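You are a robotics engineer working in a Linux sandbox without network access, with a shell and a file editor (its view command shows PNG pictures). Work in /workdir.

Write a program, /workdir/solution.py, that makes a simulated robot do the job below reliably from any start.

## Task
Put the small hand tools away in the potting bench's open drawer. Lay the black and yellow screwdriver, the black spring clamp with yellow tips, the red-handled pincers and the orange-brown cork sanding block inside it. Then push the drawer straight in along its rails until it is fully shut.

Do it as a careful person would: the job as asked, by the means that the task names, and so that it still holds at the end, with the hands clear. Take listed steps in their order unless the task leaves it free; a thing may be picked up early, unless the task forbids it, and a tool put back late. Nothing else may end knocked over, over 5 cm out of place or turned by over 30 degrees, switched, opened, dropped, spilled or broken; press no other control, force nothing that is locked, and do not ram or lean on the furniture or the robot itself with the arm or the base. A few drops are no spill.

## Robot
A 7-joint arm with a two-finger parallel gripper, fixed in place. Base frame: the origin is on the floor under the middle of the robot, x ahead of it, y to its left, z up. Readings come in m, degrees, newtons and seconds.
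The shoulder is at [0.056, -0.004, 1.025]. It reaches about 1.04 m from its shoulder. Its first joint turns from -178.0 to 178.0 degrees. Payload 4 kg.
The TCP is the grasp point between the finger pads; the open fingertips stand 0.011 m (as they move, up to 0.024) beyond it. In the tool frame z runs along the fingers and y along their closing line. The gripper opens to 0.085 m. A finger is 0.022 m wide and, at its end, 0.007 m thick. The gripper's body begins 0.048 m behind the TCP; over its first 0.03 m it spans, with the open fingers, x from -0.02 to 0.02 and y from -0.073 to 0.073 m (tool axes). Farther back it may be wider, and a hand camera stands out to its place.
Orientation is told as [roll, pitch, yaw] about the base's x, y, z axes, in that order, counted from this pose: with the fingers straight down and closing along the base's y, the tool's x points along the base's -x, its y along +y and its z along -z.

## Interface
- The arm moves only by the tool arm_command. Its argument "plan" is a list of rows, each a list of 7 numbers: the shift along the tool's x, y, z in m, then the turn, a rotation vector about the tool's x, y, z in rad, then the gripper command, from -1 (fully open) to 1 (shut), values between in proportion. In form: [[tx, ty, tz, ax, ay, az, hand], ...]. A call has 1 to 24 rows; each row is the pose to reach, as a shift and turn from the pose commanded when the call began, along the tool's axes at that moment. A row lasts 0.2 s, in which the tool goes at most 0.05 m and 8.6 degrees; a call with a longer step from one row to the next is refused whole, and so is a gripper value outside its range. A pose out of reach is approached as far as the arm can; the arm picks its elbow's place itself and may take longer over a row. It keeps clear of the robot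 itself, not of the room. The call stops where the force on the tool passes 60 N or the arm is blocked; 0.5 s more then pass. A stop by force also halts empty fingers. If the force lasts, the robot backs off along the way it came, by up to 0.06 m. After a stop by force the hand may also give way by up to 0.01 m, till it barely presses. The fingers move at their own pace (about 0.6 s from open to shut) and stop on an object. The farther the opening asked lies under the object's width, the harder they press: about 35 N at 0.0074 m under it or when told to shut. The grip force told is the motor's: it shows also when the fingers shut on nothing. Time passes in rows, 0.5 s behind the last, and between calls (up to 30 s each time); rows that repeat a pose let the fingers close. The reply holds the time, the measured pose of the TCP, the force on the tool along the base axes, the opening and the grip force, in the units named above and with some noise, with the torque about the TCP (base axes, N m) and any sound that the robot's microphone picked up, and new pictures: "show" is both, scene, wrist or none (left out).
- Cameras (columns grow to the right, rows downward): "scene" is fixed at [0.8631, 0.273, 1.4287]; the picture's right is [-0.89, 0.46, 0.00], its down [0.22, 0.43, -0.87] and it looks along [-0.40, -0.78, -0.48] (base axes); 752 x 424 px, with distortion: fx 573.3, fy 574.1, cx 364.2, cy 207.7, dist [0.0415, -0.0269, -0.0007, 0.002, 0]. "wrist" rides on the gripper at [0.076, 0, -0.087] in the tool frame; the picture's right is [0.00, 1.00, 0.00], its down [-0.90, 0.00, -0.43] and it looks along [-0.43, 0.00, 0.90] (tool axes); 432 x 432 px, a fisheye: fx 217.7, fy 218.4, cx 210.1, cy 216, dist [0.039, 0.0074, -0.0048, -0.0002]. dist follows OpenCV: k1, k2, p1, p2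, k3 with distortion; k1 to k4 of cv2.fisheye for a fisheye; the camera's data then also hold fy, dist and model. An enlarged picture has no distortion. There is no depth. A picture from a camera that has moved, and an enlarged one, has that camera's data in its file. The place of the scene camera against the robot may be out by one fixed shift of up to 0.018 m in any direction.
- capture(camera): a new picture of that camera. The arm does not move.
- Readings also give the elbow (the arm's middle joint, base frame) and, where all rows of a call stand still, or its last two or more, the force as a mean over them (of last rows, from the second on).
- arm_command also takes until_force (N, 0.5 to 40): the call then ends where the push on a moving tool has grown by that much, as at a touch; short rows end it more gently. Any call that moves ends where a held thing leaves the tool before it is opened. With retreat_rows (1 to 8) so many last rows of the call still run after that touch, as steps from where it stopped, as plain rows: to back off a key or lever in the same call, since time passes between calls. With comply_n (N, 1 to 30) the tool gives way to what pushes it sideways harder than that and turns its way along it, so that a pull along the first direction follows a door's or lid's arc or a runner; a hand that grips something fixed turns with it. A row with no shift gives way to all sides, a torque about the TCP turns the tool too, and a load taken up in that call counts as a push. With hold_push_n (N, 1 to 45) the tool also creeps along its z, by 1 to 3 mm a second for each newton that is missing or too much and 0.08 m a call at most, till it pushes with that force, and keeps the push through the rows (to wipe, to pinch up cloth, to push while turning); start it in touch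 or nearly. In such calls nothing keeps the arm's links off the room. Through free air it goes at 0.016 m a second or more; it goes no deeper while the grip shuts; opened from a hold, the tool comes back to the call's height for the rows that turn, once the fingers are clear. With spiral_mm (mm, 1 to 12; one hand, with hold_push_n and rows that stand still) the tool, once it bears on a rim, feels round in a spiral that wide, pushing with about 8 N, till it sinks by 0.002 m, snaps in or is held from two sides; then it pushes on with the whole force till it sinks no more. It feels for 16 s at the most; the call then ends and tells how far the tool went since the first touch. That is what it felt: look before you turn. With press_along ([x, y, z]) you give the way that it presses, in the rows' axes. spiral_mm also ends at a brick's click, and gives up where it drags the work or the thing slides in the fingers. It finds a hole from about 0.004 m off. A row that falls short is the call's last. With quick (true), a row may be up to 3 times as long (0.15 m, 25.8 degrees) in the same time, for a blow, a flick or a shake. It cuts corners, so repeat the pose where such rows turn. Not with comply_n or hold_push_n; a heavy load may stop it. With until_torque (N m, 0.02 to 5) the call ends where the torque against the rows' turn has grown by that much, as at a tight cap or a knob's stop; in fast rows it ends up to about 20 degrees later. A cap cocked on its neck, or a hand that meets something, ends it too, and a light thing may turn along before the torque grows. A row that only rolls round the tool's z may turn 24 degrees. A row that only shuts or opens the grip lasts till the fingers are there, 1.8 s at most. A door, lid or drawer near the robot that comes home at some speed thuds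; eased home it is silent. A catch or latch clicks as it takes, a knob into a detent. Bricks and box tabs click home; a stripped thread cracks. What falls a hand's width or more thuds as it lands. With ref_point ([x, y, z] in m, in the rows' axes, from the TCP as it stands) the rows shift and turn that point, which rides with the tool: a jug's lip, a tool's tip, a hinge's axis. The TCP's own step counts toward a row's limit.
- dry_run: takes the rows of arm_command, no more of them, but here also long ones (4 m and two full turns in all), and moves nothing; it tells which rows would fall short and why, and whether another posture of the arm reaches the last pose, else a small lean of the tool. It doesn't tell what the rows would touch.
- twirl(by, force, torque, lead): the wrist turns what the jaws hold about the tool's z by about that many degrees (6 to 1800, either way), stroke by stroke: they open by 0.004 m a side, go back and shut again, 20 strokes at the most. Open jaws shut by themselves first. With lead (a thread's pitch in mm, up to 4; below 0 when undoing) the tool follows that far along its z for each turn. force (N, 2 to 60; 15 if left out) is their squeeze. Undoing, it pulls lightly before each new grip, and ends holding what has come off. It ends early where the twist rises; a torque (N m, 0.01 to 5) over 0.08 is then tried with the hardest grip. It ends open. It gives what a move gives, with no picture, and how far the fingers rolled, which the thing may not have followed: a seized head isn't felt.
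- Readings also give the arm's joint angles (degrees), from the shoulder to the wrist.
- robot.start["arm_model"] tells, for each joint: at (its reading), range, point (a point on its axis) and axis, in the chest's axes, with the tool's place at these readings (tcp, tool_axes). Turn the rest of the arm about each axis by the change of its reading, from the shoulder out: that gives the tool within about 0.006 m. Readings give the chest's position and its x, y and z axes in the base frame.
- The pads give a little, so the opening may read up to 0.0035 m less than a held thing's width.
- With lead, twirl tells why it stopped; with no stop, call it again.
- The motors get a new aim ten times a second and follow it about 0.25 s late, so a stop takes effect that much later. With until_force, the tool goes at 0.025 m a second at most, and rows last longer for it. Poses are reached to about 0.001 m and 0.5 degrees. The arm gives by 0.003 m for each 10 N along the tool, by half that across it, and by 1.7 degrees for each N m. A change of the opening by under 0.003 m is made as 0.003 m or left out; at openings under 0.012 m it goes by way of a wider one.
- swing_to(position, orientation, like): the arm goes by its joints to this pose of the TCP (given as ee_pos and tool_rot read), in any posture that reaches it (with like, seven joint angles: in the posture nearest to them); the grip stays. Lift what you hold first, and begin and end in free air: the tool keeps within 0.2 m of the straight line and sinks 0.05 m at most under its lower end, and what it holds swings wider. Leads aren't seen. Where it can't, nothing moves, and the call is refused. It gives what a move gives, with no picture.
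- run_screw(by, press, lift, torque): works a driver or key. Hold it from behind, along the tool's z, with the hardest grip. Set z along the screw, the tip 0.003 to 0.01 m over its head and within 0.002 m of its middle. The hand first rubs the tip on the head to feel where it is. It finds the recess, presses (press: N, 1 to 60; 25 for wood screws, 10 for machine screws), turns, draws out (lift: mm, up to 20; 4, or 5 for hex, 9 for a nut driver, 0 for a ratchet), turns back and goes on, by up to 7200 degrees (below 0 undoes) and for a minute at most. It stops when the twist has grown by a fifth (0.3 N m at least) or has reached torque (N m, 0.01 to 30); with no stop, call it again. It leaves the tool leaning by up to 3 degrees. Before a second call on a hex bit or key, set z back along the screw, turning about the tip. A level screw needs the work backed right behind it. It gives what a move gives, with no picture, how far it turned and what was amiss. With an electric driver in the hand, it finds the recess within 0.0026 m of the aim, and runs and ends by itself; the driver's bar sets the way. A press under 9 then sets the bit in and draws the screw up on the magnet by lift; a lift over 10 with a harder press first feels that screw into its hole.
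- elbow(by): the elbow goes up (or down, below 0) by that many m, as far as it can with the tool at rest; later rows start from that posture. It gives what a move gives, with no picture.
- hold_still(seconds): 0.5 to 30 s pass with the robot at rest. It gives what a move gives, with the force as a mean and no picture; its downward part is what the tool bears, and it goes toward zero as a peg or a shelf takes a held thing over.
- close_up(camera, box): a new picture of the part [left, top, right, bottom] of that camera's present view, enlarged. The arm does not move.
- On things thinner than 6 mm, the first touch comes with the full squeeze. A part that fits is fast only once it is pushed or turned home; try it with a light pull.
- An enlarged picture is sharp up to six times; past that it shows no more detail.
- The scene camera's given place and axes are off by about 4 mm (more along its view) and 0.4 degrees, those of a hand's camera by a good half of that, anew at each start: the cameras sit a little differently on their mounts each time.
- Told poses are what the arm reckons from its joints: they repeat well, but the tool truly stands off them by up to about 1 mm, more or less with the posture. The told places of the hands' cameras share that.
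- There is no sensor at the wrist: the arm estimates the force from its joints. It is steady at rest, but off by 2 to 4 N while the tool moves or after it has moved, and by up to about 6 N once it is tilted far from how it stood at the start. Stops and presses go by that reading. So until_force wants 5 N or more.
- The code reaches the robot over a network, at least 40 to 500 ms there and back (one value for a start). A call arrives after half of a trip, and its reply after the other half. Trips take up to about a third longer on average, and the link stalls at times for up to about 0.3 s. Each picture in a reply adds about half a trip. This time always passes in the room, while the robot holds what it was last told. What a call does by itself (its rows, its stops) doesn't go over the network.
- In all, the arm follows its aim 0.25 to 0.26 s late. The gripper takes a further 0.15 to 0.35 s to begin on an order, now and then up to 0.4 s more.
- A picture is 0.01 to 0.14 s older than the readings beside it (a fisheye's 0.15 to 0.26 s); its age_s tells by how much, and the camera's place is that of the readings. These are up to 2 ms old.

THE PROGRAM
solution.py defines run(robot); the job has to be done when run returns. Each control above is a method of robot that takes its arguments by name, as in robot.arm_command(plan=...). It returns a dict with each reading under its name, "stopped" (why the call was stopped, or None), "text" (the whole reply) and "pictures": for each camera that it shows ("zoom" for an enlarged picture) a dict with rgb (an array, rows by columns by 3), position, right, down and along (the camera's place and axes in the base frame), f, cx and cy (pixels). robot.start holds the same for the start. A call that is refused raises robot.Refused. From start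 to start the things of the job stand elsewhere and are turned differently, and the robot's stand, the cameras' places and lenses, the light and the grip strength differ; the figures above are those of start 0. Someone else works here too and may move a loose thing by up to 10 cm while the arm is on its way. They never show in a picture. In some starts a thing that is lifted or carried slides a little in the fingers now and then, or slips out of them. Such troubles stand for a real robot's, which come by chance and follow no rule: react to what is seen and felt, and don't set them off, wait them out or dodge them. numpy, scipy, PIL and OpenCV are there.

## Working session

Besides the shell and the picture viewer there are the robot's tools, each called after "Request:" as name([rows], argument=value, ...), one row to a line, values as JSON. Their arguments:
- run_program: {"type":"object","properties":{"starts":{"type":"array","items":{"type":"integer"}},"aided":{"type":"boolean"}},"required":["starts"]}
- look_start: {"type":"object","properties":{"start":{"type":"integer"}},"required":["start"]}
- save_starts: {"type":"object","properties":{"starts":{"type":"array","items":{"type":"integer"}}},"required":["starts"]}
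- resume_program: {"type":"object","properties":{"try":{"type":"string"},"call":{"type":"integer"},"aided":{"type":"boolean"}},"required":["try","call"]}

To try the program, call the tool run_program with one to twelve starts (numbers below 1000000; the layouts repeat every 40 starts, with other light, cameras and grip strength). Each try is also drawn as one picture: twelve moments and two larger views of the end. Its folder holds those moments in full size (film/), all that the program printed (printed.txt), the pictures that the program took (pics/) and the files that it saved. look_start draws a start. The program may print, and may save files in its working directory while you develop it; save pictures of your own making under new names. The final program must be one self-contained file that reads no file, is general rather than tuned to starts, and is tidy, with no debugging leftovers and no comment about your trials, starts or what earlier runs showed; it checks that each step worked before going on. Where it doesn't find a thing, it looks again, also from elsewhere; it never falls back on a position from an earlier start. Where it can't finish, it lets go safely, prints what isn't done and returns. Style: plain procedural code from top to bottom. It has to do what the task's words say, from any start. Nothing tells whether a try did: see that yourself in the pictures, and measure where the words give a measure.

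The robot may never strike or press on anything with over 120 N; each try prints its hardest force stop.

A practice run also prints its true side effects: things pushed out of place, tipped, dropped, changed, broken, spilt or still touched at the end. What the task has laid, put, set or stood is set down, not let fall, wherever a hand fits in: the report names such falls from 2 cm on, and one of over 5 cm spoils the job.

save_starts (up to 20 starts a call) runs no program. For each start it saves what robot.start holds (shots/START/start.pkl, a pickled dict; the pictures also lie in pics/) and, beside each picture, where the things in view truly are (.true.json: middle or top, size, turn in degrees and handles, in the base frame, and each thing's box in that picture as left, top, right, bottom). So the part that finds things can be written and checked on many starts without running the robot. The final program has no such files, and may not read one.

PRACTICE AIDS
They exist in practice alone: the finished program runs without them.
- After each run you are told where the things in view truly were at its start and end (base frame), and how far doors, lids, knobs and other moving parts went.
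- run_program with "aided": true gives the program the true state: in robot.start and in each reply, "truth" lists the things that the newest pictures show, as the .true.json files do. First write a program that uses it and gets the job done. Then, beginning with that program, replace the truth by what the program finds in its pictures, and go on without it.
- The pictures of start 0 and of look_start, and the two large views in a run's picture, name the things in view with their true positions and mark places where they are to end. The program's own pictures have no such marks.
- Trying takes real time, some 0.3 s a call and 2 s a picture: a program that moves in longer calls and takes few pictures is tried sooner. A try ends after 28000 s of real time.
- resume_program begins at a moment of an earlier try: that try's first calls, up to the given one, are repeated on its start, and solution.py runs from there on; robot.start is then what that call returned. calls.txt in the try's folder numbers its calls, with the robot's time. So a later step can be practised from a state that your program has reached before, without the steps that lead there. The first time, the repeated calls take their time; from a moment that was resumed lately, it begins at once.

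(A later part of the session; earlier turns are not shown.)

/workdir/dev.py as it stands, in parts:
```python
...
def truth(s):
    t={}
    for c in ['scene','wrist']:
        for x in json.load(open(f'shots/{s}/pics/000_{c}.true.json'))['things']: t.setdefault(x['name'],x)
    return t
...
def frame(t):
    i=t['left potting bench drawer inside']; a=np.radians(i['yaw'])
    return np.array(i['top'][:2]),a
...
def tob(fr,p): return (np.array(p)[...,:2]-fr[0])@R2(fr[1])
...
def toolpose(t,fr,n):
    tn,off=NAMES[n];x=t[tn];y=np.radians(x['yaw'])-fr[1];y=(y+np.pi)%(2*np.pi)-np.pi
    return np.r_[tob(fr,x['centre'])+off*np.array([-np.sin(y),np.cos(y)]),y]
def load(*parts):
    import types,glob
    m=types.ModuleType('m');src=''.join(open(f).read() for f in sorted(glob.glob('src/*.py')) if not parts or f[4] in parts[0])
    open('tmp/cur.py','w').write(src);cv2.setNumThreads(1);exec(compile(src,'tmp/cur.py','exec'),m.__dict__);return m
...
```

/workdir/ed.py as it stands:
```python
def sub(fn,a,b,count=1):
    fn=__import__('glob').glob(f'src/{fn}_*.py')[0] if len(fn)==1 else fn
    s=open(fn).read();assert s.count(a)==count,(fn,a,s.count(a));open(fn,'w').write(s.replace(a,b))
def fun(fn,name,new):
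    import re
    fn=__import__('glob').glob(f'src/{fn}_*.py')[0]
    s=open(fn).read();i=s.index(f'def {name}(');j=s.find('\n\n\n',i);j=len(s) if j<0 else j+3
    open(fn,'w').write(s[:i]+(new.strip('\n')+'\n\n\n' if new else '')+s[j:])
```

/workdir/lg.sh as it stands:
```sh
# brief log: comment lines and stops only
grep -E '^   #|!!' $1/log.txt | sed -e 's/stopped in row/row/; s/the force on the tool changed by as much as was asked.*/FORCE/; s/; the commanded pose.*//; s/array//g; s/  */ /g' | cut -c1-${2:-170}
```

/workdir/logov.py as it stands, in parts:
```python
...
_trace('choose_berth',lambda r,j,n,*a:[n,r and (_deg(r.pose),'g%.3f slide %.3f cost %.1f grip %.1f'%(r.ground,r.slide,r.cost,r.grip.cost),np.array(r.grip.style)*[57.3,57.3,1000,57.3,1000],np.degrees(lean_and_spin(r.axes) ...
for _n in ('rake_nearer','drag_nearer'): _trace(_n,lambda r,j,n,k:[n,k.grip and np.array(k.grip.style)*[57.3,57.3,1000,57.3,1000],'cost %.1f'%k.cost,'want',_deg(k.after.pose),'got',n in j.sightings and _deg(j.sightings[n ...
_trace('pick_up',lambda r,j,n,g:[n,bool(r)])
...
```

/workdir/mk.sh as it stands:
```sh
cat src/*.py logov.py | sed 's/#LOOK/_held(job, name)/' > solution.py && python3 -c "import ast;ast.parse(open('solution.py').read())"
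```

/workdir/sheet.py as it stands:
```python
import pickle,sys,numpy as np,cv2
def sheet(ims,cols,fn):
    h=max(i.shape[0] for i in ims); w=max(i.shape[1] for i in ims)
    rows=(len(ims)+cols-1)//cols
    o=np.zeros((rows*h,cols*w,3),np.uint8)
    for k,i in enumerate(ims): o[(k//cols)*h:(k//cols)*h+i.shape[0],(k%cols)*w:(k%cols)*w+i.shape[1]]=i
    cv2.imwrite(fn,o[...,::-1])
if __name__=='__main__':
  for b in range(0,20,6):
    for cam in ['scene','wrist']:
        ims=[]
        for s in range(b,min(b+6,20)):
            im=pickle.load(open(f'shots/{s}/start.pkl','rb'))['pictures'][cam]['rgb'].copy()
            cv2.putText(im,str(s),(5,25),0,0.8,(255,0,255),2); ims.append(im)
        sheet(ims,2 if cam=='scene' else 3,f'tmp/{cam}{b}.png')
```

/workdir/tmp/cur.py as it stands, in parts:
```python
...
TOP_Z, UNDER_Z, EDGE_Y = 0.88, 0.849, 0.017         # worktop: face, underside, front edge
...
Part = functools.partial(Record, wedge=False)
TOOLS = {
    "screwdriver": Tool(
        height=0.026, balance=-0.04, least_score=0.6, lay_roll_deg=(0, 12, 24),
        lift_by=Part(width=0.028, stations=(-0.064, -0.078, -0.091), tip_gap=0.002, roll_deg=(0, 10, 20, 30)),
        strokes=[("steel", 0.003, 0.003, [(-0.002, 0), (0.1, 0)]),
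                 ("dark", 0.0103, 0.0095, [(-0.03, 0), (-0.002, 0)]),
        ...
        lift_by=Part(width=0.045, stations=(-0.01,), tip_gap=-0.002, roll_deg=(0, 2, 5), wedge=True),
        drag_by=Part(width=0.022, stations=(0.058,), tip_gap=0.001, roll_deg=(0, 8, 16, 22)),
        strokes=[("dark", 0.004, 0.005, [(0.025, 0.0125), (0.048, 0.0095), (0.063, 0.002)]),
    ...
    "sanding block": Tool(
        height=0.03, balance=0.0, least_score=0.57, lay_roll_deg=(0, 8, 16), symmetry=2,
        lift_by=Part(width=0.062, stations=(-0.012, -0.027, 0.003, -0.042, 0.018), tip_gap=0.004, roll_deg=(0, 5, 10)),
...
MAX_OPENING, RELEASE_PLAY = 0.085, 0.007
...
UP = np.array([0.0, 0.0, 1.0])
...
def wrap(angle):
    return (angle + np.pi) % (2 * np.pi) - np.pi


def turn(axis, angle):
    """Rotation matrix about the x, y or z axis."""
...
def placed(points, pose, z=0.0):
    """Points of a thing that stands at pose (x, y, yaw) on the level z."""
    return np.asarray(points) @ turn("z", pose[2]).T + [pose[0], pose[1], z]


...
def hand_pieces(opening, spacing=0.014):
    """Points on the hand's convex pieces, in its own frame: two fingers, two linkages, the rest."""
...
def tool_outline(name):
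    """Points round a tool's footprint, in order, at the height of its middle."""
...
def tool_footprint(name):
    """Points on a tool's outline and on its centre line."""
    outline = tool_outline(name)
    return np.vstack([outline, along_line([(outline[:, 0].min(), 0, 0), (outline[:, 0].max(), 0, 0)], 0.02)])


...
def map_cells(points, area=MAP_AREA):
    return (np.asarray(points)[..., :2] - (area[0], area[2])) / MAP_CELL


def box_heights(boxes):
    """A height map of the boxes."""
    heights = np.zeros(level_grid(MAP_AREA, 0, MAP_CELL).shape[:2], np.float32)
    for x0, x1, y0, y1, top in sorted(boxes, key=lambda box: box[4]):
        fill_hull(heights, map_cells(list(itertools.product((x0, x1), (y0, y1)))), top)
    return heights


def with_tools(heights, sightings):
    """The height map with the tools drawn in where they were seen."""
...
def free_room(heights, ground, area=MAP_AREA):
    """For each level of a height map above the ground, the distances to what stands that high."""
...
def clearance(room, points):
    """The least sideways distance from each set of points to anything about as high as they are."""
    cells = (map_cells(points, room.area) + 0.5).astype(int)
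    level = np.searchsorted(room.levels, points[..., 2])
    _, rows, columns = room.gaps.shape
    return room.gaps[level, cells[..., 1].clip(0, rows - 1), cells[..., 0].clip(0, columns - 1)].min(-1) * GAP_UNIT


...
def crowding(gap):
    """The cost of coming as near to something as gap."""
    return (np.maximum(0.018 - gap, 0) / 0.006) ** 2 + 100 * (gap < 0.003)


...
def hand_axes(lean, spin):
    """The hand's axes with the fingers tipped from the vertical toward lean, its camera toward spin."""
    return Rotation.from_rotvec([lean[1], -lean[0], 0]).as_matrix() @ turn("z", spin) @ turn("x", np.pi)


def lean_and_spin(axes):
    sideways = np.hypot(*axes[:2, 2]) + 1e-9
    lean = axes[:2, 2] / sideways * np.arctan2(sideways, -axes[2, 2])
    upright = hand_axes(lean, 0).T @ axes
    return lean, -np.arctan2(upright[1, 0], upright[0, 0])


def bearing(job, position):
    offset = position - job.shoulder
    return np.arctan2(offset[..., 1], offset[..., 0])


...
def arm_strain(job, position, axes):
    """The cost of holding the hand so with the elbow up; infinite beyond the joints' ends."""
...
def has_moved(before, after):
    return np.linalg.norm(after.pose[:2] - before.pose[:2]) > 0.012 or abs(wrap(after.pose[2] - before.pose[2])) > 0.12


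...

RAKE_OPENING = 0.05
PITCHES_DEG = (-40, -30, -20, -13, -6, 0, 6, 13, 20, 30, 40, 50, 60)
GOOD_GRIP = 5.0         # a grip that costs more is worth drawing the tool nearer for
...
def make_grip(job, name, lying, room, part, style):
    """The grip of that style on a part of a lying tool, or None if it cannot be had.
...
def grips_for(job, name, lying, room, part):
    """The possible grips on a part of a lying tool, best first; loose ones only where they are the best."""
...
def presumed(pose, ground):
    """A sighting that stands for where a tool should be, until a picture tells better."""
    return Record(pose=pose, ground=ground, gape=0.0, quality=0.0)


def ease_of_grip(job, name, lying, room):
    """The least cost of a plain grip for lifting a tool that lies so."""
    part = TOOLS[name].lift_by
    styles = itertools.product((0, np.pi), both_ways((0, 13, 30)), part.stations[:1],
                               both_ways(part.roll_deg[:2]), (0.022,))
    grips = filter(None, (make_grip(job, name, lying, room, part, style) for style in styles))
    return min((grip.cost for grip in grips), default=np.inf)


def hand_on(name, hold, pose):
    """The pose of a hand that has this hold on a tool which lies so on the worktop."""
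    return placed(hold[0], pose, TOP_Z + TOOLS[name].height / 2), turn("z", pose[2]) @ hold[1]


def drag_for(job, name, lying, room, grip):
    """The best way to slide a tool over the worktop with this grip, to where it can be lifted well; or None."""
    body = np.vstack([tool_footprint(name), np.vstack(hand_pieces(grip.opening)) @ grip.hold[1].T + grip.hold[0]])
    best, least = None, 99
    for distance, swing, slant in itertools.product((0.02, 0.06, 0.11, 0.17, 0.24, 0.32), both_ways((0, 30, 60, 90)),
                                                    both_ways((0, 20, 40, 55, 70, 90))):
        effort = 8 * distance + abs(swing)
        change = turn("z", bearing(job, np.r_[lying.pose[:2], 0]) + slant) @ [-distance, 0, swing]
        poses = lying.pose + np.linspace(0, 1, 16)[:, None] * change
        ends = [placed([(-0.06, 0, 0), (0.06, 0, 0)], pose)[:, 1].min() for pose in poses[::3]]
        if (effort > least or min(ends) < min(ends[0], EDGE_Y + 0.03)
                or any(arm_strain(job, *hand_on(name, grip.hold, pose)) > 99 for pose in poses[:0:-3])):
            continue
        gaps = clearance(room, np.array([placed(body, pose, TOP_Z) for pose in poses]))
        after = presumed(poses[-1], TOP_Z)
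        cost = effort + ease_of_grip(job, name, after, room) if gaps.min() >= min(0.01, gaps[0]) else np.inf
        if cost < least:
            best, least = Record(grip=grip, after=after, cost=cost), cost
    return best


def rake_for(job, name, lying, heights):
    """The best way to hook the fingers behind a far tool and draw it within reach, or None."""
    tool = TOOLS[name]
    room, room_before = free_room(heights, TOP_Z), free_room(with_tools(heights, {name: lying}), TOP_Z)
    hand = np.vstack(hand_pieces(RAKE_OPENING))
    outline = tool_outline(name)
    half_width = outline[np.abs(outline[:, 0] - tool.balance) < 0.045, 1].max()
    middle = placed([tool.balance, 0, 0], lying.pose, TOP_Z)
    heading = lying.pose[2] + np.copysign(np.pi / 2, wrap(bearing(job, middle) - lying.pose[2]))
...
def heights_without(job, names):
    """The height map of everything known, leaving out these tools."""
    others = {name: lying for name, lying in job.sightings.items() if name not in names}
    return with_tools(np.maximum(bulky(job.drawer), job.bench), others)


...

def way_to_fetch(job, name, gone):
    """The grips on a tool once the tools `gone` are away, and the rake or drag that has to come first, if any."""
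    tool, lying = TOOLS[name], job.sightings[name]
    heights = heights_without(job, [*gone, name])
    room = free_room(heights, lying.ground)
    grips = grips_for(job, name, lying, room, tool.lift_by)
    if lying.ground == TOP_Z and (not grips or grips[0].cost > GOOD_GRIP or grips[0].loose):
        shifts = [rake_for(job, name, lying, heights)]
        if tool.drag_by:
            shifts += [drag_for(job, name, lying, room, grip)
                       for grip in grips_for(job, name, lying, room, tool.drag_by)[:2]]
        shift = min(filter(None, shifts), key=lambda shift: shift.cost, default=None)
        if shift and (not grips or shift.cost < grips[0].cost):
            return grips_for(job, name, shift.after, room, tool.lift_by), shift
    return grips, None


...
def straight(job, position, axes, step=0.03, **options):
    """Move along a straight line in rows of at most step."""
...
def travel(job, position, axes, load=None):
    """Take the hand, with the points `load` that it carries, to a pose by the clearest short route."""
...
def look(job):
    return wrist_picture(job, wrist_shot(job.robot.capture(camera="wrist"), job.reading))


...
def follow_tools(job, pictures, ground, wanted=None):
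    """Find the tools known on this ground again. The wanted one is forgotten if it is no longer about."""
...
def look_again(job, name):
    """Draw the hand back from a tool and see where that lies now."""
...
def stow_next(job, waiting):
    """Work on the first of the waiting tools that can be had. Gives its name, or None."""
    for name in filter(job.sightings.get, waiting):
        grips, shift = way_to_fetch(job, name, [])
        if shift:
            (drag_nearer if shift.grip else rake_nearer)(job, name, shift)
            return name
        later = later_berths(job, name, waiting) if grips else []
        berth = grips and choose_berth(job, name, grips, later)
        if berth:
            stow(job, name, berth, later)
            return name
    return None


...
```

View /workdir/tmp/a.png

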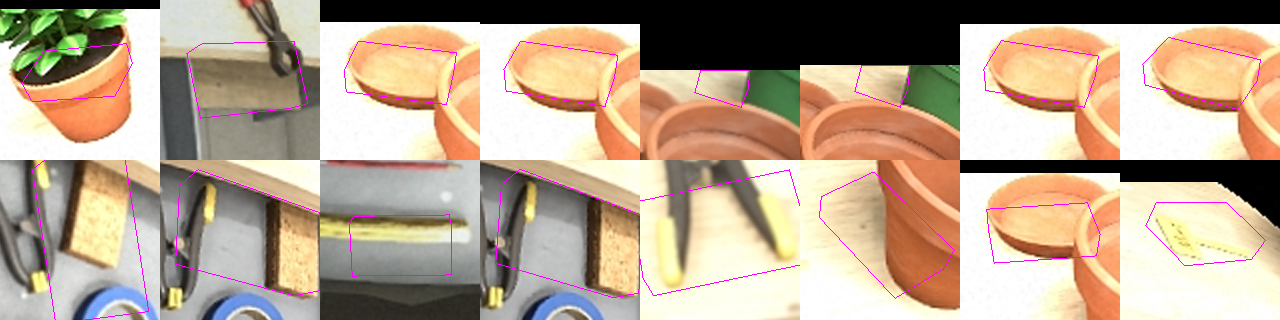

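```bash
cd /workdir && python3 - <<'E'
from ed import *
sub('a','least_score=0.57','least_score=0.64')
E
for r in runs/01[2-9]* runs/020*; do grep -H -E '# (rake|drag)_nearer' $r/log.txt | sed 's/  */ /g; s/runs.//; s/.log.txt//' | cut -c1-190; done; for s in 14 9 7 11 12; do echo == $s; sh lg.sh runs/020_start$s 150 | grep -v -E 'follow_tools|held|fit_bench|refine|FORCE|choose_berth|survey'; done; cat tmp/plan.py; grep -A12 '"pincers"' shots/19/pics/000_scene.true.json | tr -d ' \n' | cut -c1-300
```

```text
020_start12: # rake_nearer spring clamp None cost 1.7 want [196. 149.4 166. ] got [204. 163.6 171.4]
020_start14: # drag_nearer pincers [180.013 30.002 58. -8.001 22. ] cost 4.1 want [ 90.6 68.1 183.7] got [ 90.8 71.5 185.9]
020_start19: # rake_nearer screwdriver None cost 2.2 want [-113.6 175.5 179.4] got [-113.3 191.4 177.6]
020_start19: # drag_nearer pincers [ 0. 13.001 58. -22.002 22. ] cost 2.7 want [ 11.7 106.1 138.3] got [335.4 99.2 134.2]
020_start19: # drag_nearer pincers [ 0. 20.001 58. -22.002 22. ] cost 2.7 want [230.3 131.8 104.2] got [340. 104.2 132.7]
020_start19: # drag_nearer pincers [ 0. 30.002 58. -22.002 22. ] cost 2.2 want [320.9 110.2 72.7] got [346.8 109.6 133.3]
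020_start7: # drag_nearer pincers [180.013 30.002 58. 0. 22. ] cost 11.8 want [161.7 119.7 219.7] got [161.9 118.3 219.5]
020_start7: # drag_nearer pincers [180.013 13.001 58. 0. 22. ] cost 1.5 want [155.9 58.6 189.5] got [153.6 57.7 189.2]
020_start7: # rake_nearer sanding block None cost 3.0 want [-100.3 70.6 207.6] got [-105. 76.6 208.2]
020_start9: # drag_nearer pincers [180.013 6. 58. 0. 22. ] cost 2.8 want [150.9 56.8 363.6] got [152.6 59.1 363.3]
== 14
 # pick_up screwdriver True
24 90.4 straight<lay_down:screwdriver<stow:screwdriver [ 82.2 -140.4 760.5] F [-0.5, 1.3, 1.1] w 0.0269 29.5 [-66 55 -18 79 15 63 100] !! row 16: FORC
 # lay_down screwdriver True
 # pick_up spring clamp True
 # lay_down spring clamp True
 # drag_nearer pincers [180.013 30.002 58. -8.001 22. ] cost 4.1 want [ 90.6 68.1 183.7] got [ 90.8 71.5 185.9]
 # pick_up pincers True
 # lay_down pincers False
 # find_missing [sand [-169.3 189.3 -15.7] T 0.80/1.00 err[-1.1 1.2 1.3]] [scre [ 4.3 -168.4 -165.4] D 0.72/1.00 err[-0.3 1.4 1.6]] [spri [ 33.1 -39.5
 # pick_up pincers False
 # pick_up pincers True
 # lay_down pincers True
123 375.2 straight<pick_up:sanding block<stow:sanding block [-144.4 177.9 959.5] F [2.1, 0.5, 1.4] w 0.0 21.8 [-55 70 -39 22 0 71 78] !! row 5: the he
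 # pick_up sanding block False
 # pick_up sanding block True
 # lay_down sanding block True
 # shut_drawer True [-0. 0.012 0.778]
== 9
 # pick_up screwdriver True
 # lay_down screwdriver True
 # pick_up spring clamp True
 # lay_down spring clamp True
 # drag_nearer pincers [180.013 6. 58. 0. 22. ] cost 2.8 want [150.9 56.8 363.6] got [152.6 59.1 363.3]
 # pick_up pincers True
 # lay_down pincers True
 # pick_up sanding block True
 # lay_down sanding block True
 # shut_drawer True [-0. 0.012 0.778]
== 7
 # pick_up screwdriver True
 # lay_down screwdriver True
 # pick_up spring clamp True
45 154.4 straight<lay_down:spring clamp<stow:spring clamp [-134.3 -52.8 759. ] F [0.0, -2.1, -1.2] w 0.0563 34.4 [-14 48 10 106 -4 -3 -24] !! row 16: 
 # lay_down spring clamp True
 # drag_nearer pincers [180.013 30.002 58. 0. 22. ] cost 11.8 want [161.7 119.7 219.7] got [161.9 118.3 219.5]
 # drag_nearer pincers [180.013 13.001 58. 0. 22. ] cost 1.5 want [155.9 58.6 189.5] got [153.6 57.7 189.2]
 # pick_up pincers True
 # lay_down pincers True
 # rake_nearer sanding block None cost 3.0 want [-100.3 70.6 207.6] got [-105. 76.6 208.2]
 # pick_up sanding block True
125 383.8 straight<lay_down:sanding block<stow:sanding block [-41.5 -32.9 761.3] F [-0.9, -0.6, -0.1] w 0.0633 33.3 [-18 48 16 107 18 -3 -49] !! row 1
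 # lay_down sanding block True
 # shut_drawer True [-0. 0.012 0.778]
== 11
 # pick_up screwdriver False
 # pick_up screwdriver True
 # lay_down screwdriver True
 # pick_up spring clamp True
55 192.4 straight<lay_down:spring clamp<stow:spring clamp [-132.8 -51.6 760.9] F [-0.2, -0.8, 2.4] w 0.0556 27.4 [-20 48 -33 126 10 -8 34] !! row 16: 
 # lay_down spring clamp True
 # pick_up pincers True
 # lay_down pincers True
 # pick_up sanding block True
 # lay_down sanding block True
 # shut_drawer True [-0. 0.012 0.778]
== 12
 # pick_up screwdriver True
 # lay_down screwdriver True
 # rake_nearer spring clamp None cost 1.7 want [196. 149.4 166. ] got [204. 163.6 171.4]
 # pick_up spring clamp True
55 166.2 straight<lay_down:spring clamp<stow:spring clamp [-136.5 -55.3 761.4] F [-0.7, -0.3, 1.2] w 0.0557 20.2 [ 22 43 -3 111 33 5 -58] !! row 16: F
 # lay_down spring clamp True
 # pick_up pincers False
 # pick_up pincers False
 # pick_up pincers True
 # lay_down pincers True
 # pick_up sanding block True
112 324.8 straight<lay_down:sanding block<stow:sanding block [ 56.4 -115.2 751.1] F [-0.3, 0.4, 1.8] w 0.0619 20.0 [ 3 40 1 115 -4 19 12] !! row 16: F
 # lay_down sanding block True
 # shut_drawer True [-0. 0.012 0.778]
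from dev import *
import time,sys
m=load('abce');np.set_printoptions(precision=3,suppress=True)
low=m.box_heights(m.DRAWER_WALLS+[(-0.33,0.33,0.08,0.2,0.767),(-0.24,0.0,-0.139,-0.117,0.767),(-0.189,-0.011,-0.065,-0.054,0.767)])
cv2.circle(low,tuple(np.round(m.map_cells([0.17,-0.108])).astype(int)),19,0.767,-1)
top=m.box_heights([m.WORKTOP]+m.VICE);cv2.circle(top,tuple(np.round(m.map_cells([0.52,0.225])).astype(int)),29,1.02,-1)
ims=[];rng=np.random.default_rng(0)
for s in (range(int(sys.argv[1]),28,2) if len(sys.argv)<3 else map(int,sys.argv[2:])):
    t0=time.time();t=truth(s);fr=frame(t)
    job=m.Record(shoulder=np.r_[tob(fr,m.SHOULDER),1.025],drawer=low,bench=top,failures=[],refused_berths=[],sightings={n:m.Record(pose=toolpose(t,fr,n),ground=0.88,gape=0) for n in m.TOOLS})
    o=[];L=[];waiting=list(m.TOOLS)
    for k in range(9):
        for n in waiting:
            G,rake=m.way_to_fetch(job,n,[])
            if rake: job.sightings[n]=rake.after;o.append('DRAG' if rake.grip else 'RAKE');break
            b=G and m.choose_berth(job,n,G,m.later_berths(job,n,waiting))
            if b:
                sgn=np.cos(b.grip.style[0])
                o.append(f"|{n[:2]}{'' if b.ground<0.73 else ' HIGH'} {b.cost:.0f}/{b.grip.cost:.1f} p{sgn*np.degrees(b.grip.style[1]):.0f} r{np.degrees(b.grip.style[3]):.0f}");L.append(b)
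                job.sightings[n]=m.Record(pose=b.pose+rng.normal(size=3)*(0.0025,0.0025,0.015),ground=0.727,gape=0);waiting.remove(n);break
            o.append('NONE'+n[:2])
        else: break
    print(s,job.shoulder[:2].round(2),'%.0fs'%(time.time()-t0),*o,flush=True)
    im=np.repeat((np.clip((low-0.7)*2000,0,255)).astype(np.uint8)[...,None],3,2)
    for b in L:
        cv2.polylines(im,[np.round(m.map_cells(b.outline)).astype(np.int32)],True,(255,255,0))
        for q in m.map_cells(b.fingers): cv2.circle(im,tuple(np.round(q).astype(int)),0,(255,0,0))
        cv2.line(im,*[tuple(np.round(m.map_cells(q)).astype(int)) for q in (b.position,b.position-0.1*b.axes[:,2])],(0,255,0))
    ims.append(cv2.resize(im[70:182,68:292][::-1].copy(),None,fx=1.3,fy=1.3));cv2.putText(ims[-1],str(s),(15,30),0,0.5,(255,0,255))
sheet(ims,4,f'tmp/a{sys.argv[1]}.png')
{"time_s":0.0,"things":[{"name":"cross-headscrewdriver","centre":[0.108,0.81,0.893],"size":[0.2,0.029,0.025],"yaw":176.0,"tilt":1,"foot_top_z":[0.879,0.906],"box":[402,135,440,171]},{"name":"leftpottingbenchdrawerinside","top":[0.221,0.562,0.727],"size":[0.618,0.412],"yaw":0.0},{"name":"springclamp"grep: runs/013_start12/log.txt: No such file or directory
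grep: runs/014_start12/log.txt: No such file or directory
grep: runs/015_start12/log.txt: No such file or directory
grep: runs/016_start9/log.txt: No such file or directory
grep: runs/017_start12/log.txt: No such file or directory
grep: runs/018_start12/log.txt: No such file or directory
```

```bash
cd /workdir && grep -n -E "pincers|pinc" runs/020_start14/log.txt | sed 's/  */ /g; s/array//g' | cut -c1-200 | sed -n '12,75p'; echo; sed -n '11,24p' runs/020_start11/log.txt | sed 's/  */ /g; s/array//g' | cut -c1-200
```

```text
67:63 201.6 straight<let_go:pincers<drag_nearer:pincers [ 23.4 57.9 926.5] F [0.1, 0.2, 0.2] w 0.0443 0.1 [ -28 53 16 53 19 70 -102]
68:64 203.5 straight<rise_clear<look_again:pincers [ 23.7 57.3 968.8] F [0.8, -1.6, 0.7] w 0.0443 0.0 [-28 52 17 49 18 75 -99]
69:65 205.1 travel<look_again:pincers<drag_nearer:pincers [ -5.1 47.2 1019. ] F [0.6, -1.0, 1.5] w 0.0848 0.0 [-26 50 17 43 18 83 -98]
70: # follow_tools [pinc [ 90.8 71.5 185.9] T 0.84/1.00 err[ 1.7 -1.8 1.9] gape0.07]
71: # drag_nearer pincers [180.013 30.002 58. -8.001 22. ] cost 4.1 want [ 90.6 68.1 183.7] got [ 90.8 71.5 185.9]
72: # choose_berth pincers (([-126., -42., 170.]), 'g0.727 slide 0.081 cost 11.9 grip 1.8', ([180.013, 0. , -10. , 0. , 22. ]), ([2., 9.]))
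73:67 213.3 travel<reach_round:pincers<take_hold:pincers [ 82.4 41.8 1009.5] F [-0.3, 0.7, 0.5] w 0.0848 0.0 [-53 60 3 16 -3 105 -75]
74: # follow_tools [pinc [ 91.6 70.8 186. ] T 0.87/1.00 err[ 1. -1.1 2. ] gape0.07]
75:69 220.4 straight<reach_round:pincers<take_hold:pincers [ 87.3 69.2 928.3] F [1.8, 0.9, 2.4] w 0.0708 0.0 [-53 65 3 18 -3 97 -75]
76: # follow_tools [pinc [ 91.3 70.8 186.1] T 0.86/0.88 err[ 1.2 -1.1 2.1] gape0.06]
77:71 224.3 straight<reach_round:pincers<take_hold:pincers [ 87.6 69. 898.6] F [1.6, -0.2, 0.8] w 0.0708 0.0 [-53 65 3 25 -3 91 -75]
78:72 226.3 set_opening<take_hold:pincers<pick_up:pincers [ 88.1 69. 900.9] F [-0.8, 1.1, 2.9] w 0.0447 30.8 [-53 65 3 24 -3 91 -75]
79:73 228.1 straight<pick_up:pincers<stow:pincers [ 86.8 62.9 953.8] F [0.5, 0.5, -1.3] w 0.0447 30.2 [-53 64 3 16 -3 100 -75]
80: # pick_up pincers True
81: # held pincers [ 4. 3. 14.] tilt 0
82:75 230.6 travel<lay_down:pincers<stow:pincers [ 26.9 10.9 983.7] F [1.6, -0.2, 0.9] w 0.0 22.3 [-48 46 2 48 -1 83 -85] !! stopped in row 4: the held thing left the tool; the commanded pose is now t
83: # lay_down pincers False
84:76 232.3 is_holding<stow:pincers<stow_next:pincers [ 26.9 10.9 983.7] F [1.2, 1.0, 0.6] w 0.0 22.6 [-48 46 2 48 -1 83 -85]
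85:77 235.5 travel<look_from<stow:pincers [ 199.9 -130.4 1060. ] F [1.2, -0.7, 0.0] w 0.0853 0.0 [-84 18 -16 86 1 57 12]
86:79 239.2 travel<look_from<stow:pincers [-119.7 -209.4 1060.5] F [0.7, 1.1, 0.0] w 0.0853 0.0 [-56 4 -29 104 7 53 -14]
88:81 251.7 travel<look_from<stow:pincers [ -70.2 29.7 1101. ] F [2.9, -1.2, -0.3] w 0.0853 0.1 [-54 27 -25 72 19 53 -16]
89:83 255.8 travel<look_from<stow:pincers [ 319.5 0.3 1100.9] F [-0.6, -1.0, 0.2] w 0.0853 0.0 [-90 36 -26 58 9 58 11]
90: # find_missing [sand [-169.3 189.3 -15.7] T 0.80/1.00 err[-1.1 1.2 1.3]] [scre [ 4.3 -168.4 -165.4] D 0.72/1.00 err[-0.3 1.4 1.6]] [spri [ 33.1 -39.5 -91.8] D 0.58/1.00 err[-1. -0.8 -1.8]] [pinc [
91: # choose_berth pincers (([-126., -45., 170.]), 'g0.727 slide 0.081 cost 10.5 grip 0.4', ([180.013, 0. , -10. , 0. , 22. ]), ([2., 9.]))
92:85 278.5 travel<reach_round:pincers<take_hold:pincers [ 57.4 45.7 1009.9] F [0.5, -0.3, 1.4] w 0.0853 0.1 [-52 60 -4 14 4 106 -80]
93: # follow_tools [pinc [ 67.7 56.2 184.7] T 0.87/1.00 err[ 1.7 -4.1 3.7] gape0.12]
94:87 285.4 straight<reach_round:pincers<take_hold:pincers [ 59.5 55.2 928.9] F [1.2, -1.7, 2.0] w 0.0743 0.1 [-53 60 -7 30 6 90 -81]
95: # follow_tools [pinc [ 67. 55.9 184.7] T 0.84/0.89 err[ 2.4 -3.9 3.7] gape0.12]
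96:89 290.0 straight<reach_round:pincers<take_hold:pincers [ 59.1 55.7 900.5] F [0.5, -0.7, 1.2] w 0.0743 0.1 [-53 60 -7 34 6 86 -81]
97:90 292.0 set_opening<take_hold:pincers<pick_up:pincers [ 58.9 56. 901.5] F [-1.7, 0.2, 4.9] w 0.0437 31.0 [-53 60 -7 35 6 85 -82]
98:91 293.3 set_opening<let_go:pincers<take_hold:pincers [ 58.9 56.2 900.6] F [0.3, 1.6, 0.4] w 0.0743 0.0 [-53 61 -7 34 6 86 -81]
99:92 295.2 straight<let_go:pincers<take_hold:pincers [ 59. 54.8 913.5] F [1.6, 0.1, -1.4] w 0.0743 0.0 [-53 60 -7 32 6 88 -81]
100:93 296.5 straight<rise_clear<look_again:pincers [ 59.2 54.8 969.9] F [-1.3, -1.3, 2.2] w 0.0743 0.1 [-52 61 -6 20 5 99 -80]
101:94 298.1 travel<look_again:pincers<take_hold:pincers [ 58. 35.4 1030.2] F [1.4, 0.4, 1.1] w 0.0853 0.1 [-52 59 -6 14 5 108 -80]
102: # follow_tools [pinc [ 67.4 57.3 185.1] T 0.87/1.00 err[1.1 1. 0.1]]
103: # pick_up pincers False
104: # choose_berth pincers (([-132., -45., -160.]), 'g0.727 slide 0.027 cost 10.6 grip 1.1', ([180.013, -6. , -10. , 0. , 22. ]), ([-9., 6.]))
105:96 304.9 travel<reach_round:pincers<take_hold:pincers [ 69.5 37.4 1010.6] F [0.7, 0.6, 0.9] w 0.0853 0.0 [-56 60 -8 16 1 106 -78]
106: # follow_tools [pinc [ 67.4 57.6 185. ] T 0.87/1.00 err[1.1 0.8 0.1]]
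107:98 311.1 straight<reach_round:pincers<take_hold:pincers [ 68.4 57.1 930.3] F [1.3, -0.5, 2.8] w 0.0672 0.2 [-56 63 -8 24 1 94 -78]
108: # follow_tools [pinc [ 67.7 57.5 184.9] T 0.88/0.92 err[ 0.8 0.9 -0. ]]
109:100 314.7 straight<reach_round:pincers<take_hold:pincers [ 68.5 57.4 901.1] F [1.8, -0.5, 1.2] w 0.0672 0.1 [-56 63 -8 29 1 89 -77]
110:101 316.5 set_opening<take_hold:pincers<pick_up:pincers [ 68.6 57.9 902. ] F [0.2, -1.0, 3.8] w 0.0451 30.6 [-56 63 -8 29 1 90 -77]
111:102 318.4 straight<pick_up:pincers<stow:pincers [ 68.2 57.6 955.3] F [0.5, 1.3, -0.3] w 0.0451 30.8 [-56 64 -7 16 1 101 -78]
112: # pick_up pincers True
113: # held pincers [ 1. 3. 14.] tilt 0
114:104 322.4 travel<lay_down:pincers<stow:pincers [-130.5 -73.5 951.5] F [0.0, -1.6, -3.1] w 0.0451 30.3 [-47 34 -17 80 2 59 -82]
115: # held pincers [ 1. 3. 15.] tilt 9
116:106 329.6 straight<lay_down:pincers<stow:pincers [-130.7 -73.2 798.3] F [-0.2, -0.7, -2.7] w 0.0451 30.7 [-46 46 -14 91 4 37 -81]
117:107 331.4 straight<lay_down:pincers<stow:pincers [-130.2 -46.6 798.3] F [0.2, -0.8, -1.4] w 0.0451 30.9 [-46 48 -14 85 4 40 -80]
118: # held pincers [ 1. 3. 15.] tilt 9
119:109 336.0 straight<lay_down:pincers<stow:pincers [-130.5 -45.9 758.1] F [1.5, -0.4, -1.3] w 0.0451 30.6 [-45 52 -13 86 4 36 -80] !! stopped in row 16: the force on the tool changed by as much as w
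120:110 337.3 set_opening<let_go:pincers<lay_down:pincers [-130.6 -46.4 757.6] F [0.7, 0.5, 2.2] w 0.0521 0.1 [-45 52 -13 86 4 36 -80]
121:111 338.5 straight<let_go:pincers<lay_down:pincers [-129.9 -48.3 771.6] F [0.5, -1.1, 0.8] w 0.0521 0.1 [-45 50 -13 86 4 37 -80]
122: # lay_down pincers True
123:112 340.6 straight<rise_clear<stow:pincers [-130.3 -47.8 969.7] F [2.9, -0.5, 0.7] w 0.0521 0.0 [-45 36 -14 73 1 64 -80]
124:113 343.6 travel<look_from<stow:pincers [-120.4 -209.1 1060.2] F [-0.1, -0.8, 1.1] w 0.0848 0.1 [-57 4 -31 104 7 53 -14]
125:115 347.3 travel<look_from<stow:pincers [ 199.3 -129.5 1060. ] F [2.0, -1.4, 0.7] w 0.0848 0.0 [-82 18 -15 86 1 56 12]
126: # follow_tools [pinc [-134.9 -40.7 -160.6] D 0.76/1.00 err[ 2.1 0. -0.6] Z0.739 tilt11]

 # choose_berth screwdriver (([147., -18., 10.]), 'g0.727 slide 0.018 cost 2.2 grip 1.6', ([ 0. , 20.001, -78. , 10.001, 22. ]), ([17., 24.]))
11 57.2 travel<reach_round:screwdriver<take_hold:screwdriver [ -36. 220.6 1015.8] F [2.5, -1.1, 0.1] w 0.0853 0.1 [ 27 53 0 33 14 77 -65]
 # follow_tools [scre [ 49.6 244.9 10.5] T 0.89/1.00 err[-0.9 0.9 0.4]]
13 64.8 straight<reach_round:screwdriver<take_hold:screwdriver [-19.3 220.4 949.4] F [2.8, -1.1, 2.3] w 0.05 0.1 [ 26 54 0 42 14 66 -66]
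 # follow_tools [scre [ 49.5 245.1 10.7] T 0.84/1.00 err[-1. 1.1 0.7]]
15 70.1 straight<reach_round:screwdriver<take_hold:screwdriver [-22.1 228.2 911.2] F [2.7, -0.8, 1.9] w 0.05 0.0 [ 26 56 0 44 14 61 -67]
16 71.8 set_opening<take_hold:screwdriver<pick_up:screwdriver [-22.2 228.5 914.1] F [1.0, 0.2, 4.1] w 0.0265 29.9 [ 26 56 0 44 14 61 -67]
17 73.2 straight<pick_up:screwdriver<stow:screwdriver [-21.9 228. 967.5] F [0.5, 0.1, 1.4] w 0.0 24.2 [ 26 55 0 37 13 70 -65] !! stopped in row 5: the held thing left the tool; the commanded pose is n
18 74.7 is_holding<pick_up:screwdriver<stow:screwdriver [-21.9 228. 967.5] F [1.3, 0.1, 1.2] w 0.0 24.1 [ 26 55 0 37 13 70 -65]
19 75.9 travel<look_again:screwdriver<pick_up:screwdriver [ -40.8 214.1 1023.1] F [1.8, 0.4, 1.4] w 0.0853 0.0 [ 27 51 0 35 13 76 -64]
 # follow_tools [scre [ 46.8 276.2 12.9] T 0.88/1.00 err[-1.7 0.7 -0.1]]
 # pick_up screwdriver False
 # choose_berth screwdriver (([144., -18., 10.]), 'g0.727 slide 0.018 cost 2.5 grip 1.8', ([ 0. , 30.002, -64. , 10.001, 22. ]), ([27., 25.]))
21 95.5 travel<reach_round:screwdriver<take_hold:screwdriver [ -30.6 248.8 1015.4] F [1.7, -1.0, 1.8] w 0.0853 0.0 [ 32 54 5 35 19 69 -68]
```

```bash
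cd /workdir && python3 - <<'E'
from ed import *
sub('a','drag_by=Part(width=0.022, stations=(0.058,), tip_gap=0.001, roll_deg=(0, 8, 16, 22))','drag_by=Part(width=0.022, stations=(0.058,), tip_gap=0.0, roll_deg=(0, 5, 10))')
fun('e','ease_of_grip','''
def ease_of_grip(job, name, lying, room, part):
    """The least cost of a plain grip on this part of a tool that lies so."""
    styles = itertools.product((0, np.pi), both_ways((0, 13, 30)), part.stations[:1],
                               both_ways(part.roll_deg[:2]), (0.022,))
    grips = filter(None, (make_grip(job, name, lying, room, part, style) for style in styles))
    return min((grip.cost for grip in grips), default=np.inf)
''')
fun('e','rake_for','')
fun('e','drag_for','''
def hooks_for(job, name, lying, room):
    """The ways to set the open fingers down behind a far tool, best first. A hook is a grip on no part."""
    tool = TOOLS[name]
    outline = tool_outline(name)
    half_width = outline[np.abs(outline[:, 0] - tool.balance) < 0.045, 1].max()
    side = np.copysign(1, wrap(bearing(job, np.r_[lying.pose[:2], 0]) - lying.pose[2]))
    hooks = []
    for lean in np.radians((25, 32, 39, 46, 53)):
        hold_axes = hand_axes((0, side * lean), side * np.pi / 2)
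        tips = np.vstack(hand_pieces(HOOK_OPENING)[:2]) @ hold_axes.T
        touch = np.array([tool.balance, side * (half_width + 0.72 * tool.height * np.tan(lean)), -0.22 * tool.height])
        offset = touch - tips[tips[:, 2] < tips[:, 2].min() + 1e-4].mean(0)
        for spare in (0.022, 0.014):
            position, axes = hand_on(name, (offset + [0, side * spare, 0], hold_axes), lying.pose)
            cost = lean - 50 * spare + arm_strain(job, position + 0.05 * UP, axes)
            if cost < 99 and clearance(room, np.vstack(hand_pieces(HOOK_OPENING)) @ axes.T + position) >= 0.003:
                hooks.append(Record(position=position, axes=axes, opening=HOOK_OPENING, part=None, cost=cost,
                                    hold=(offset - [0, side * 0.006, 0], hold_axes)))
                break
    return sorted(hooks, key=lambda hook: hook.cost)


def pulls_for(job, grip):
    """The changes of pose toward the robot that a grip can give a tool; a hook can only push it ahead."""
    if grip.part:
        heading = bearing(job, grip.position)
        pulls = itertools.product((0.02, 0.06, 0.11, 0.17, 0.24, 0.32), both_ways((0, 30, 60, 90)),
                                  both_ways((0, 20, 40, 55, 70, 90)))
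    else:
        heading = lean_and_spin(grip.axes)[1]
        pulls = [(distance, swing, slant + swing / 2) for distance in np.arange(0.03, 0.2, 0.02)
                 for swing in both_ways((0, 15, 30, 45)) for slant in both_ways((0, 11, 22))
                 if abs(swing) < distance / 0.12 and abs(slant) + abs(swing) / 2 < 0.65]
    return [turn("z", heading + slant) @ [-distance, 0, swing] for distance, swing, slant in pulls]


def drag_for(job, name, lying, room, grip):
    """The best way to slide a tool over the worktop with this grip or hook, to where it is easily had; or None."""
    tool = TOOLS[name]
    hand = np.vstack(hand_pieces(grip.opening)) @ grip.hold[1].T + grip.hold[0] + tool.height / 2 * UP
    body = np.vstack([tool_footprint(name), hand])
    spine = [(tool.balance + x, 0, 0) for x in (0, -0.06, 0.06)]
    least_margin = min(placed(spine[0], lying.pose)[1] - EDGE_Y, 0.035 if grip.part else 0.05)
    best, least = None, 99
    for change in pulls_for(job, grip):
        poses = lying.pose + np.linspace(0, 1, 16)[:, None] * change
        margins = placed(spine, poses[-1])[:, 1] - EDGE_Y
        cost = grip.cost / 3 + 10 * np.hypot(*change[:2]) + abs(change[2]) + 30 * max(0.06 - margins.min(), 0)
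        if (cost > least or margins[0] < least_margin
                or any(arm_strain(job, *hand_on(name, grip.hold, pose)) > 99 for pose in poses[:0:-3])):
            continue
        gaps = clearance(room, np.array([placed(body, pose, TOP_Z) for pose in poses]))
        if gaps.min() >= min(0.01, max(gaps[0], 0.001)):
            after = presumed(poses[-1], TOP_Z)
            ease = ease_of_grip(job, name, after, room, tool.lift_by)
            if ease > GOOD_GRIP and tool.drag_by and not grip.part:
                ease = min(ease, GOOD_GRIP + ease_of_grip(job, name, after, room, tool.drag_by))
            if cost + ease < least:
                best, least = Record(grip=grip, after=after, cost=cost + ease), cost + ease
    return best
''')
sub('e','RAKE_OPENING = 0.05','HOOK_OPENING = 0.05')
fun('e','way_to_fetch','''
def way_to_fetch(job, name, gone):
    """The grips on a tool once the tools `gone` are away, and the drag that has to come first, if any."""
    tool, lying = TOOLS[name], job.sightings[name]
    room = free_room(heights_without(job, [*gone, name]), lying.ground)
    grips = grips_for(job, name, lying, room, tool.lift_by)
    if lying.ground == TOP_Z and (not grips or grips[0].cost > GOOD_GRIP or grips[0].loose):
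        holds = hooks_for(job, name, lying, free_room(heights_without(job, gone), TOP_Z))[:2]
        holds += grips_for(job, name, lying, room, tool.drag_by)[:2] if tool.drag_by else []
        drags = filter(None, (drag_for(job, name, lying, room, grip) for grip in holds))
        drag = min(drags, key=lambda drag: drag.cost, default=None)
        if drag and (not grips or drag.cost < grips[0].cost):
            return grips_for(job, name, drag.after, room, tool.lift_by), drag
    return grips, None
''')
fun('g','rake_nearer','''
def rake_nearer(job, name, drag):
    """Hook the fingers behind a far tool and slide it toward the robot."""
    before, hook = job.sightings[name], drag.grip
    job.opening = MAX_OPENING
    if not travel(job, hook.position + 0.08 * UP - 0.06 * hook.axes[:, 2], hook.axes):
        return
    follow_tools(job, [look(job)], TOP_Z, name)
    if name not in job.sightings or has_moved(before, job.sightings[name]):
        return
    position = hook.position + (job.sightings[name].pose - before.pose) * [1, 1, 0]
    job.opening = hook.opening
    if straight(job, position + 0.045 * UP, hook.axes) and straight(job, position, hook.axes, 0.005, until_force=8):
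        straight(job, *hand_on(name, hook.hold, before.pose), 0.01, until_force=12)
        straight(job, *hand_on(name, hook.hold, drag.after.pose), 0.01, until_force=12)
        job.sightings[name] = drag.after
    look_again(job, name)
''')
sub('g','''        grips, shift = way_to_fetch(job, name, [])
        if shift:
            (drag_nearer if shift.grip else rake_nearer)(job, name, shift)''','''        grips, drag = way_to_fetch(job, name, [])
        if drag:
            (drag_nearer if drag.grip.part else rake_nearer)(job, name, drag)''')
sub('logov.py','k.grip and np.array','k.grip.part and np.array')
sub('tmp/plan.py','if rake.grip else','if rake.grip.part else')
E
cat > tmp/fetch.py <<'E'
from dev import *
import time,sys
m=load('abce');np.set_printoptions(precision=3,suppress=True)
low=m.box_heights(m.DRAWER_WALLS)
top=m.box_heights([m.WORKTOP]+m.VICE);cv2.circle(top,tuple(np.round(m.map_cells([0.52,0.225])).astype(int)),29,1.02,-1)
rand=len(sys.argv)>2;rng=np.random.default_rng(int(sys.argv[-1]))
for s in range(int(sys.argv[1]),28,2):
    t0=time.time();t=truth(s);fr=frame(t)
    job=m.Record(shoulder=np.r_[tob(fr,m.SHOULDER),1.025],drawer=low,bench=top,failures=[],sightings={n:m.Record(pose=toolpose(t,fr,n),ground=0.88,gape=0) for n in m.TOOLS})
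    o=[]
    for n in m.TOOLS:
        if rand:
            room=m.free_room(m.heights_without(job,[n]),0.88)
            for k in range(100):
                p=job.sightings[n].pose+rng.uniform(-1,1,3)*(0.05,0.05,3.14)
                if p[1]>0.07 and m.clearance(room,m.placed(m.tool_footprint(n),p,0.88))>0.015: job.sightings[n].pose=p;break
        p=job.sightings[n].pose;w=[]
        for k in range(4):
            G,d=m.way_to_fetch(job,n,[])
            if not d: break
            c=d.after.pose-job.sightings[n].pose
            job.sightings[n]=d.after;w.append(('DRAG' if d.grip.part else 'RAKE')+'%d/%d'%(np.hypot(*c[:2])*100.1,round(np.degrees(c[2]))))
        if w or not G or G[0].cost>5: o.append(f"| {n[:2]} ({p[0]:.2f} {p[1]:.2f} {np.degrees(m.wrap(p[2])):.0f}) d{np.linalg.norm(p[:2]-job.shoulder[:2]):.2f} {' '.join(w)} "+('%.1f'%G[0].cost if G else 'NONE'))
        del job.sightings[n]
    if o: print(s,job.shoulder[:2].round(2),'%.0fs'%(time.time()-t0),*o,flush=True)
E
python3 - 0 < tmp/fetch.py > tmp/o0 2>&1 & python3 - 1 < tmp/fetch.py > tmp/o1 2>&1; wait; sort -n tmp/o0 tmp/o1
```

```text
0 [ 0.04 -0.62] 8s | sc (-0.13 0.22 -175) d0.86  8.7 | pi (0.18 0.14 -67) d0.77 RAKE13/0 0.7
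3 [ 0.17 -0.57] 3s | pi (0.18 0.24 162) d0.81 RAKE13/0 0.2
4 [ 0.17 -0.57] 3s | sa (-0.11 0.19 3) d0.81 RAKE11/0 0.5
6 [-0.03 -0.57] 3s | sc (-0.12 0.25 -5) d0.83  8.5 | pi (0.50 0.07 -175) d0.83 DRAG32/0 0.2
7 [ 0.09 -0.62] 3s | pi (0.48 0.07 -170) d0.79 DRAG17/0 DRAG17/0 0.5 | sa (-0.16 0.18 27) d0.83  NONE
8 [-0.01 -0.57] 1s | sc (-0.07 0.13 83) d0.70  9.1
9 [ 0.12 -0.62] 5s | pi (0.08 0.13 -86) d0.76 DRAG11/0 0.2
10 [-0.03 -0.57] 4s | pi (0.20 0.16 -97) d0.76 DRAG11/0 0.6
12 [ 0.08 -0.55] 2s | sp (0.21 0.19 166) d0.76 RAKE7/30 0.1
14 [-0.01 -0.62] 2s | pi (0.41 0.09 -176) d0.83 DRAG24/0 2.2 | sa (-0.17 0.19 163) d0.83  5.9
15 [ 0.12 -0.57] 2s | sp (0.19 0.23 -13) d0.81  NONE
18 [ 0.08 -0.6 ] 1s | sp (0.19 0.24 152) d0.86  NONE
19 [-0.16 -0.56] 3s | sc (-0.11 0.25 176) d0.81 RAKE5/-15 1.7 | pi (0.33 0.09 138) d0.82 RAKE7/-30 1.0
20 [-0.03 -0.57] 6s | pi (0.35 0.09 -68) d0.76 RAKE15/0 0.2
21 [-0.03 -0.57] 6s | sc (-0.02 0.18 -81) d0.75  7.4 | pi (0.34 0.09 -119) d0.75 DRAG17/-60 0.1 | sa (-0.13 0.22 -14) d0.79 RAKE11/0 0.2
22 [-0.03 -0.57] 3s | pi (0.33 0.09 -104) d0.75 DRAG17/-60 0.1
23 [-0.03 -0.57] 5s | sc (-0.09 0.25 2) d0.82  7.9 | pi (0.21 0.15 -93) d0.76 DRAG6/0 1.7
24 [-0.17 -0.55] 3s | sp (0.20 0.18 177) d0.82 RAKE9/15 0.4 | pi (0.38 0.09 106) d0.85 RAKE11/-15 1.0
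26 [ 0.08 -0.6 ] 2s | sa (-0.16 0.23 -175) d0.87 RAKE11/45 1.0
27 [ 0.13 -0.6 ] 1s | sc (-0.13 0.23 158) d0.88  8.4
```

```bash
cd /workdir && python3 - <<'E'
from ed import *
sub('e','''slant in both_ways((0, 11, 22))
                 if abs(swing) < distance / 0.12 and abs(slant) + abs(swing) / 2 < 0.65]''','''slant in both_ways((0, 12, 24))
                 if abs(swing) < distance / 0.12 and abs(slant) + abs(swing) / 2 < 0.7]''')
sub('e','''        if gaps.min() >= min(0.01, max(gaps[0], 0.001)):
            after''','''        if gaps.min() >= np.clip(gaps[0], 0.001, 0.004):
            cost += (crowding(gaps.min()) - crowding(gaps[0])) / 2
            after''')
E
python3 - 0 < tmp/fetch.py > tmp/o0 2>&1 & python3 - 1 < tmp/fetch.py > tmp/o1 2>&1; wait; sort -n tmp/o0 tmp/o1
python3 - <<'E'
from dev import *
m=load('abce')
top=m.box_heights([m.WORKTOP]+m.VICE);cv2.circle(top,tuple(np.round(m.map_cells([0.52,0.225])).astype(int)),29,1.02,-1)
ims=[]
for s in range(28):
    t=truth(s);fr=frame(t)
    h=m.with_tools(top,{n:m.Record(pose=toolpose(t,fr,n),ground=0.95) for n in m.TOOLS})
    im=np.repeat(np.clip((h-0.85)*1500,0,255).astype(np.uint8)[...,None],3,2)
    cv2.circle(im,tuple(np.round(m.map_cells(tob(fr,m.SHOULDER))).astype(int)),234,(0,255,0))
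    im=im[135:275,50:400][::-1].copy();cv2.putText(im,str(s),(5,20),0,0.6,(255,0,255),2);ims.append(im)
sheet(ims,4,'tmp/a.png')
E
```

```text
0 [ 0.04 -0.62] 12s | sc (-0.13 0.22 -175) d0.86 RAKE7/30 3.1 | pi (0.18 0.14 -67) d0.77 RAKE9/30 1.3
3 [ 0.17 -0.57] 4s | pi (0.18 0.24 162) d0.81 RAKE13/0 0.2
4 [ 0.17 -0.57] 5s | sa (-0.11 0.19 3) d0.81 RAKE11/0 0.5
6 [-0.03 -0.57] 5s | sc (-0.12 0.25 -5) d0.83  8.5 | pi (0.50 0.07 -175) d0.83 DRAG32/0 0.2
7 [ 0.09 -0.62] 6s | pi (0.48 0.07 -170) d0.79 DRAG17/0 DRAG17/0 0.5 | sa (-0.16 0.18 27) d0.83  NONE
8 [-0.01 -0.57] 1s | sc (-0.07 0.13 83) d0.70  9.1
9 [ 0.12 -0.62] 7s | pi (0.08 0.13 -86) d0.76 DRAG11/0 0.2
10 [-0.03 -0.57] 5s | pi (0.20 0.16 -97) d0.76 DRAG11/0 0.6
12 [ 0.08 -0.55] 2s | sp (0.21 0.19 166) d0.76 RAKE7/30 0.1
14 [-0.01 -0.62] 2s | pi (0.41 0.09 -176) d0.83 DRAG24/0 2.2 | sa (-0.17 0.19 163) d0.83  5.9
15 [ 0.12 -0.57] 3s | sp (0.19 0.23 -13) d0.81  NONE
18 [ 0.08 -0.6 ] 1s | sp (0.19 0.24 152) d0.86  NONE
19 [-0.16 -0.56] 3s | sc (-0.11 0.25 176) d0.81 RAKE5/-15 1.6 | pi (0.33 0.09 138) d0.82 RAKE7/-30 1.1
20 [-0.03 -0.57] 6s | pi (0.35 0.09 -68) d0.76 RAKE15/0 0.3
21 [-0.03 -0.57] 6s | sc (-0.02 0.18 -81) d0.75  7.4 | pi (0.34 0.09 -119) d0.75 DRAG17/-60 0.1 | sa (-0.13 0.22 -14) d0.79 RAKE11/0 0.2
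22 [-0.03 -0.57] 3s | pi (0.33 0.09 -104) d0.75 DRAG17/-60 0.1
23 [-0.03 -0.57] 5s | sc (-0.09 0.25 2) d0.82  7.9 | pi (0.21 0.15 -93) d0.76 DRAG6/0 1.7
24 [-0.17 -0.55] 3s | sp (0.20 0.18 177) d0.82 RAKE9/15 0.3 | pi (0.38 0.09 106) d0.85 RAKE13/-15 0.9
26 [ 0.08 -0.6 ] 2s | sa (-0.16 0.23 -175) d0.87 RAKE15/30 1.2
27 [ 0.13 -0.6 ] 1s | sc (-0.13 0.23 158) d0.88  8.4
```

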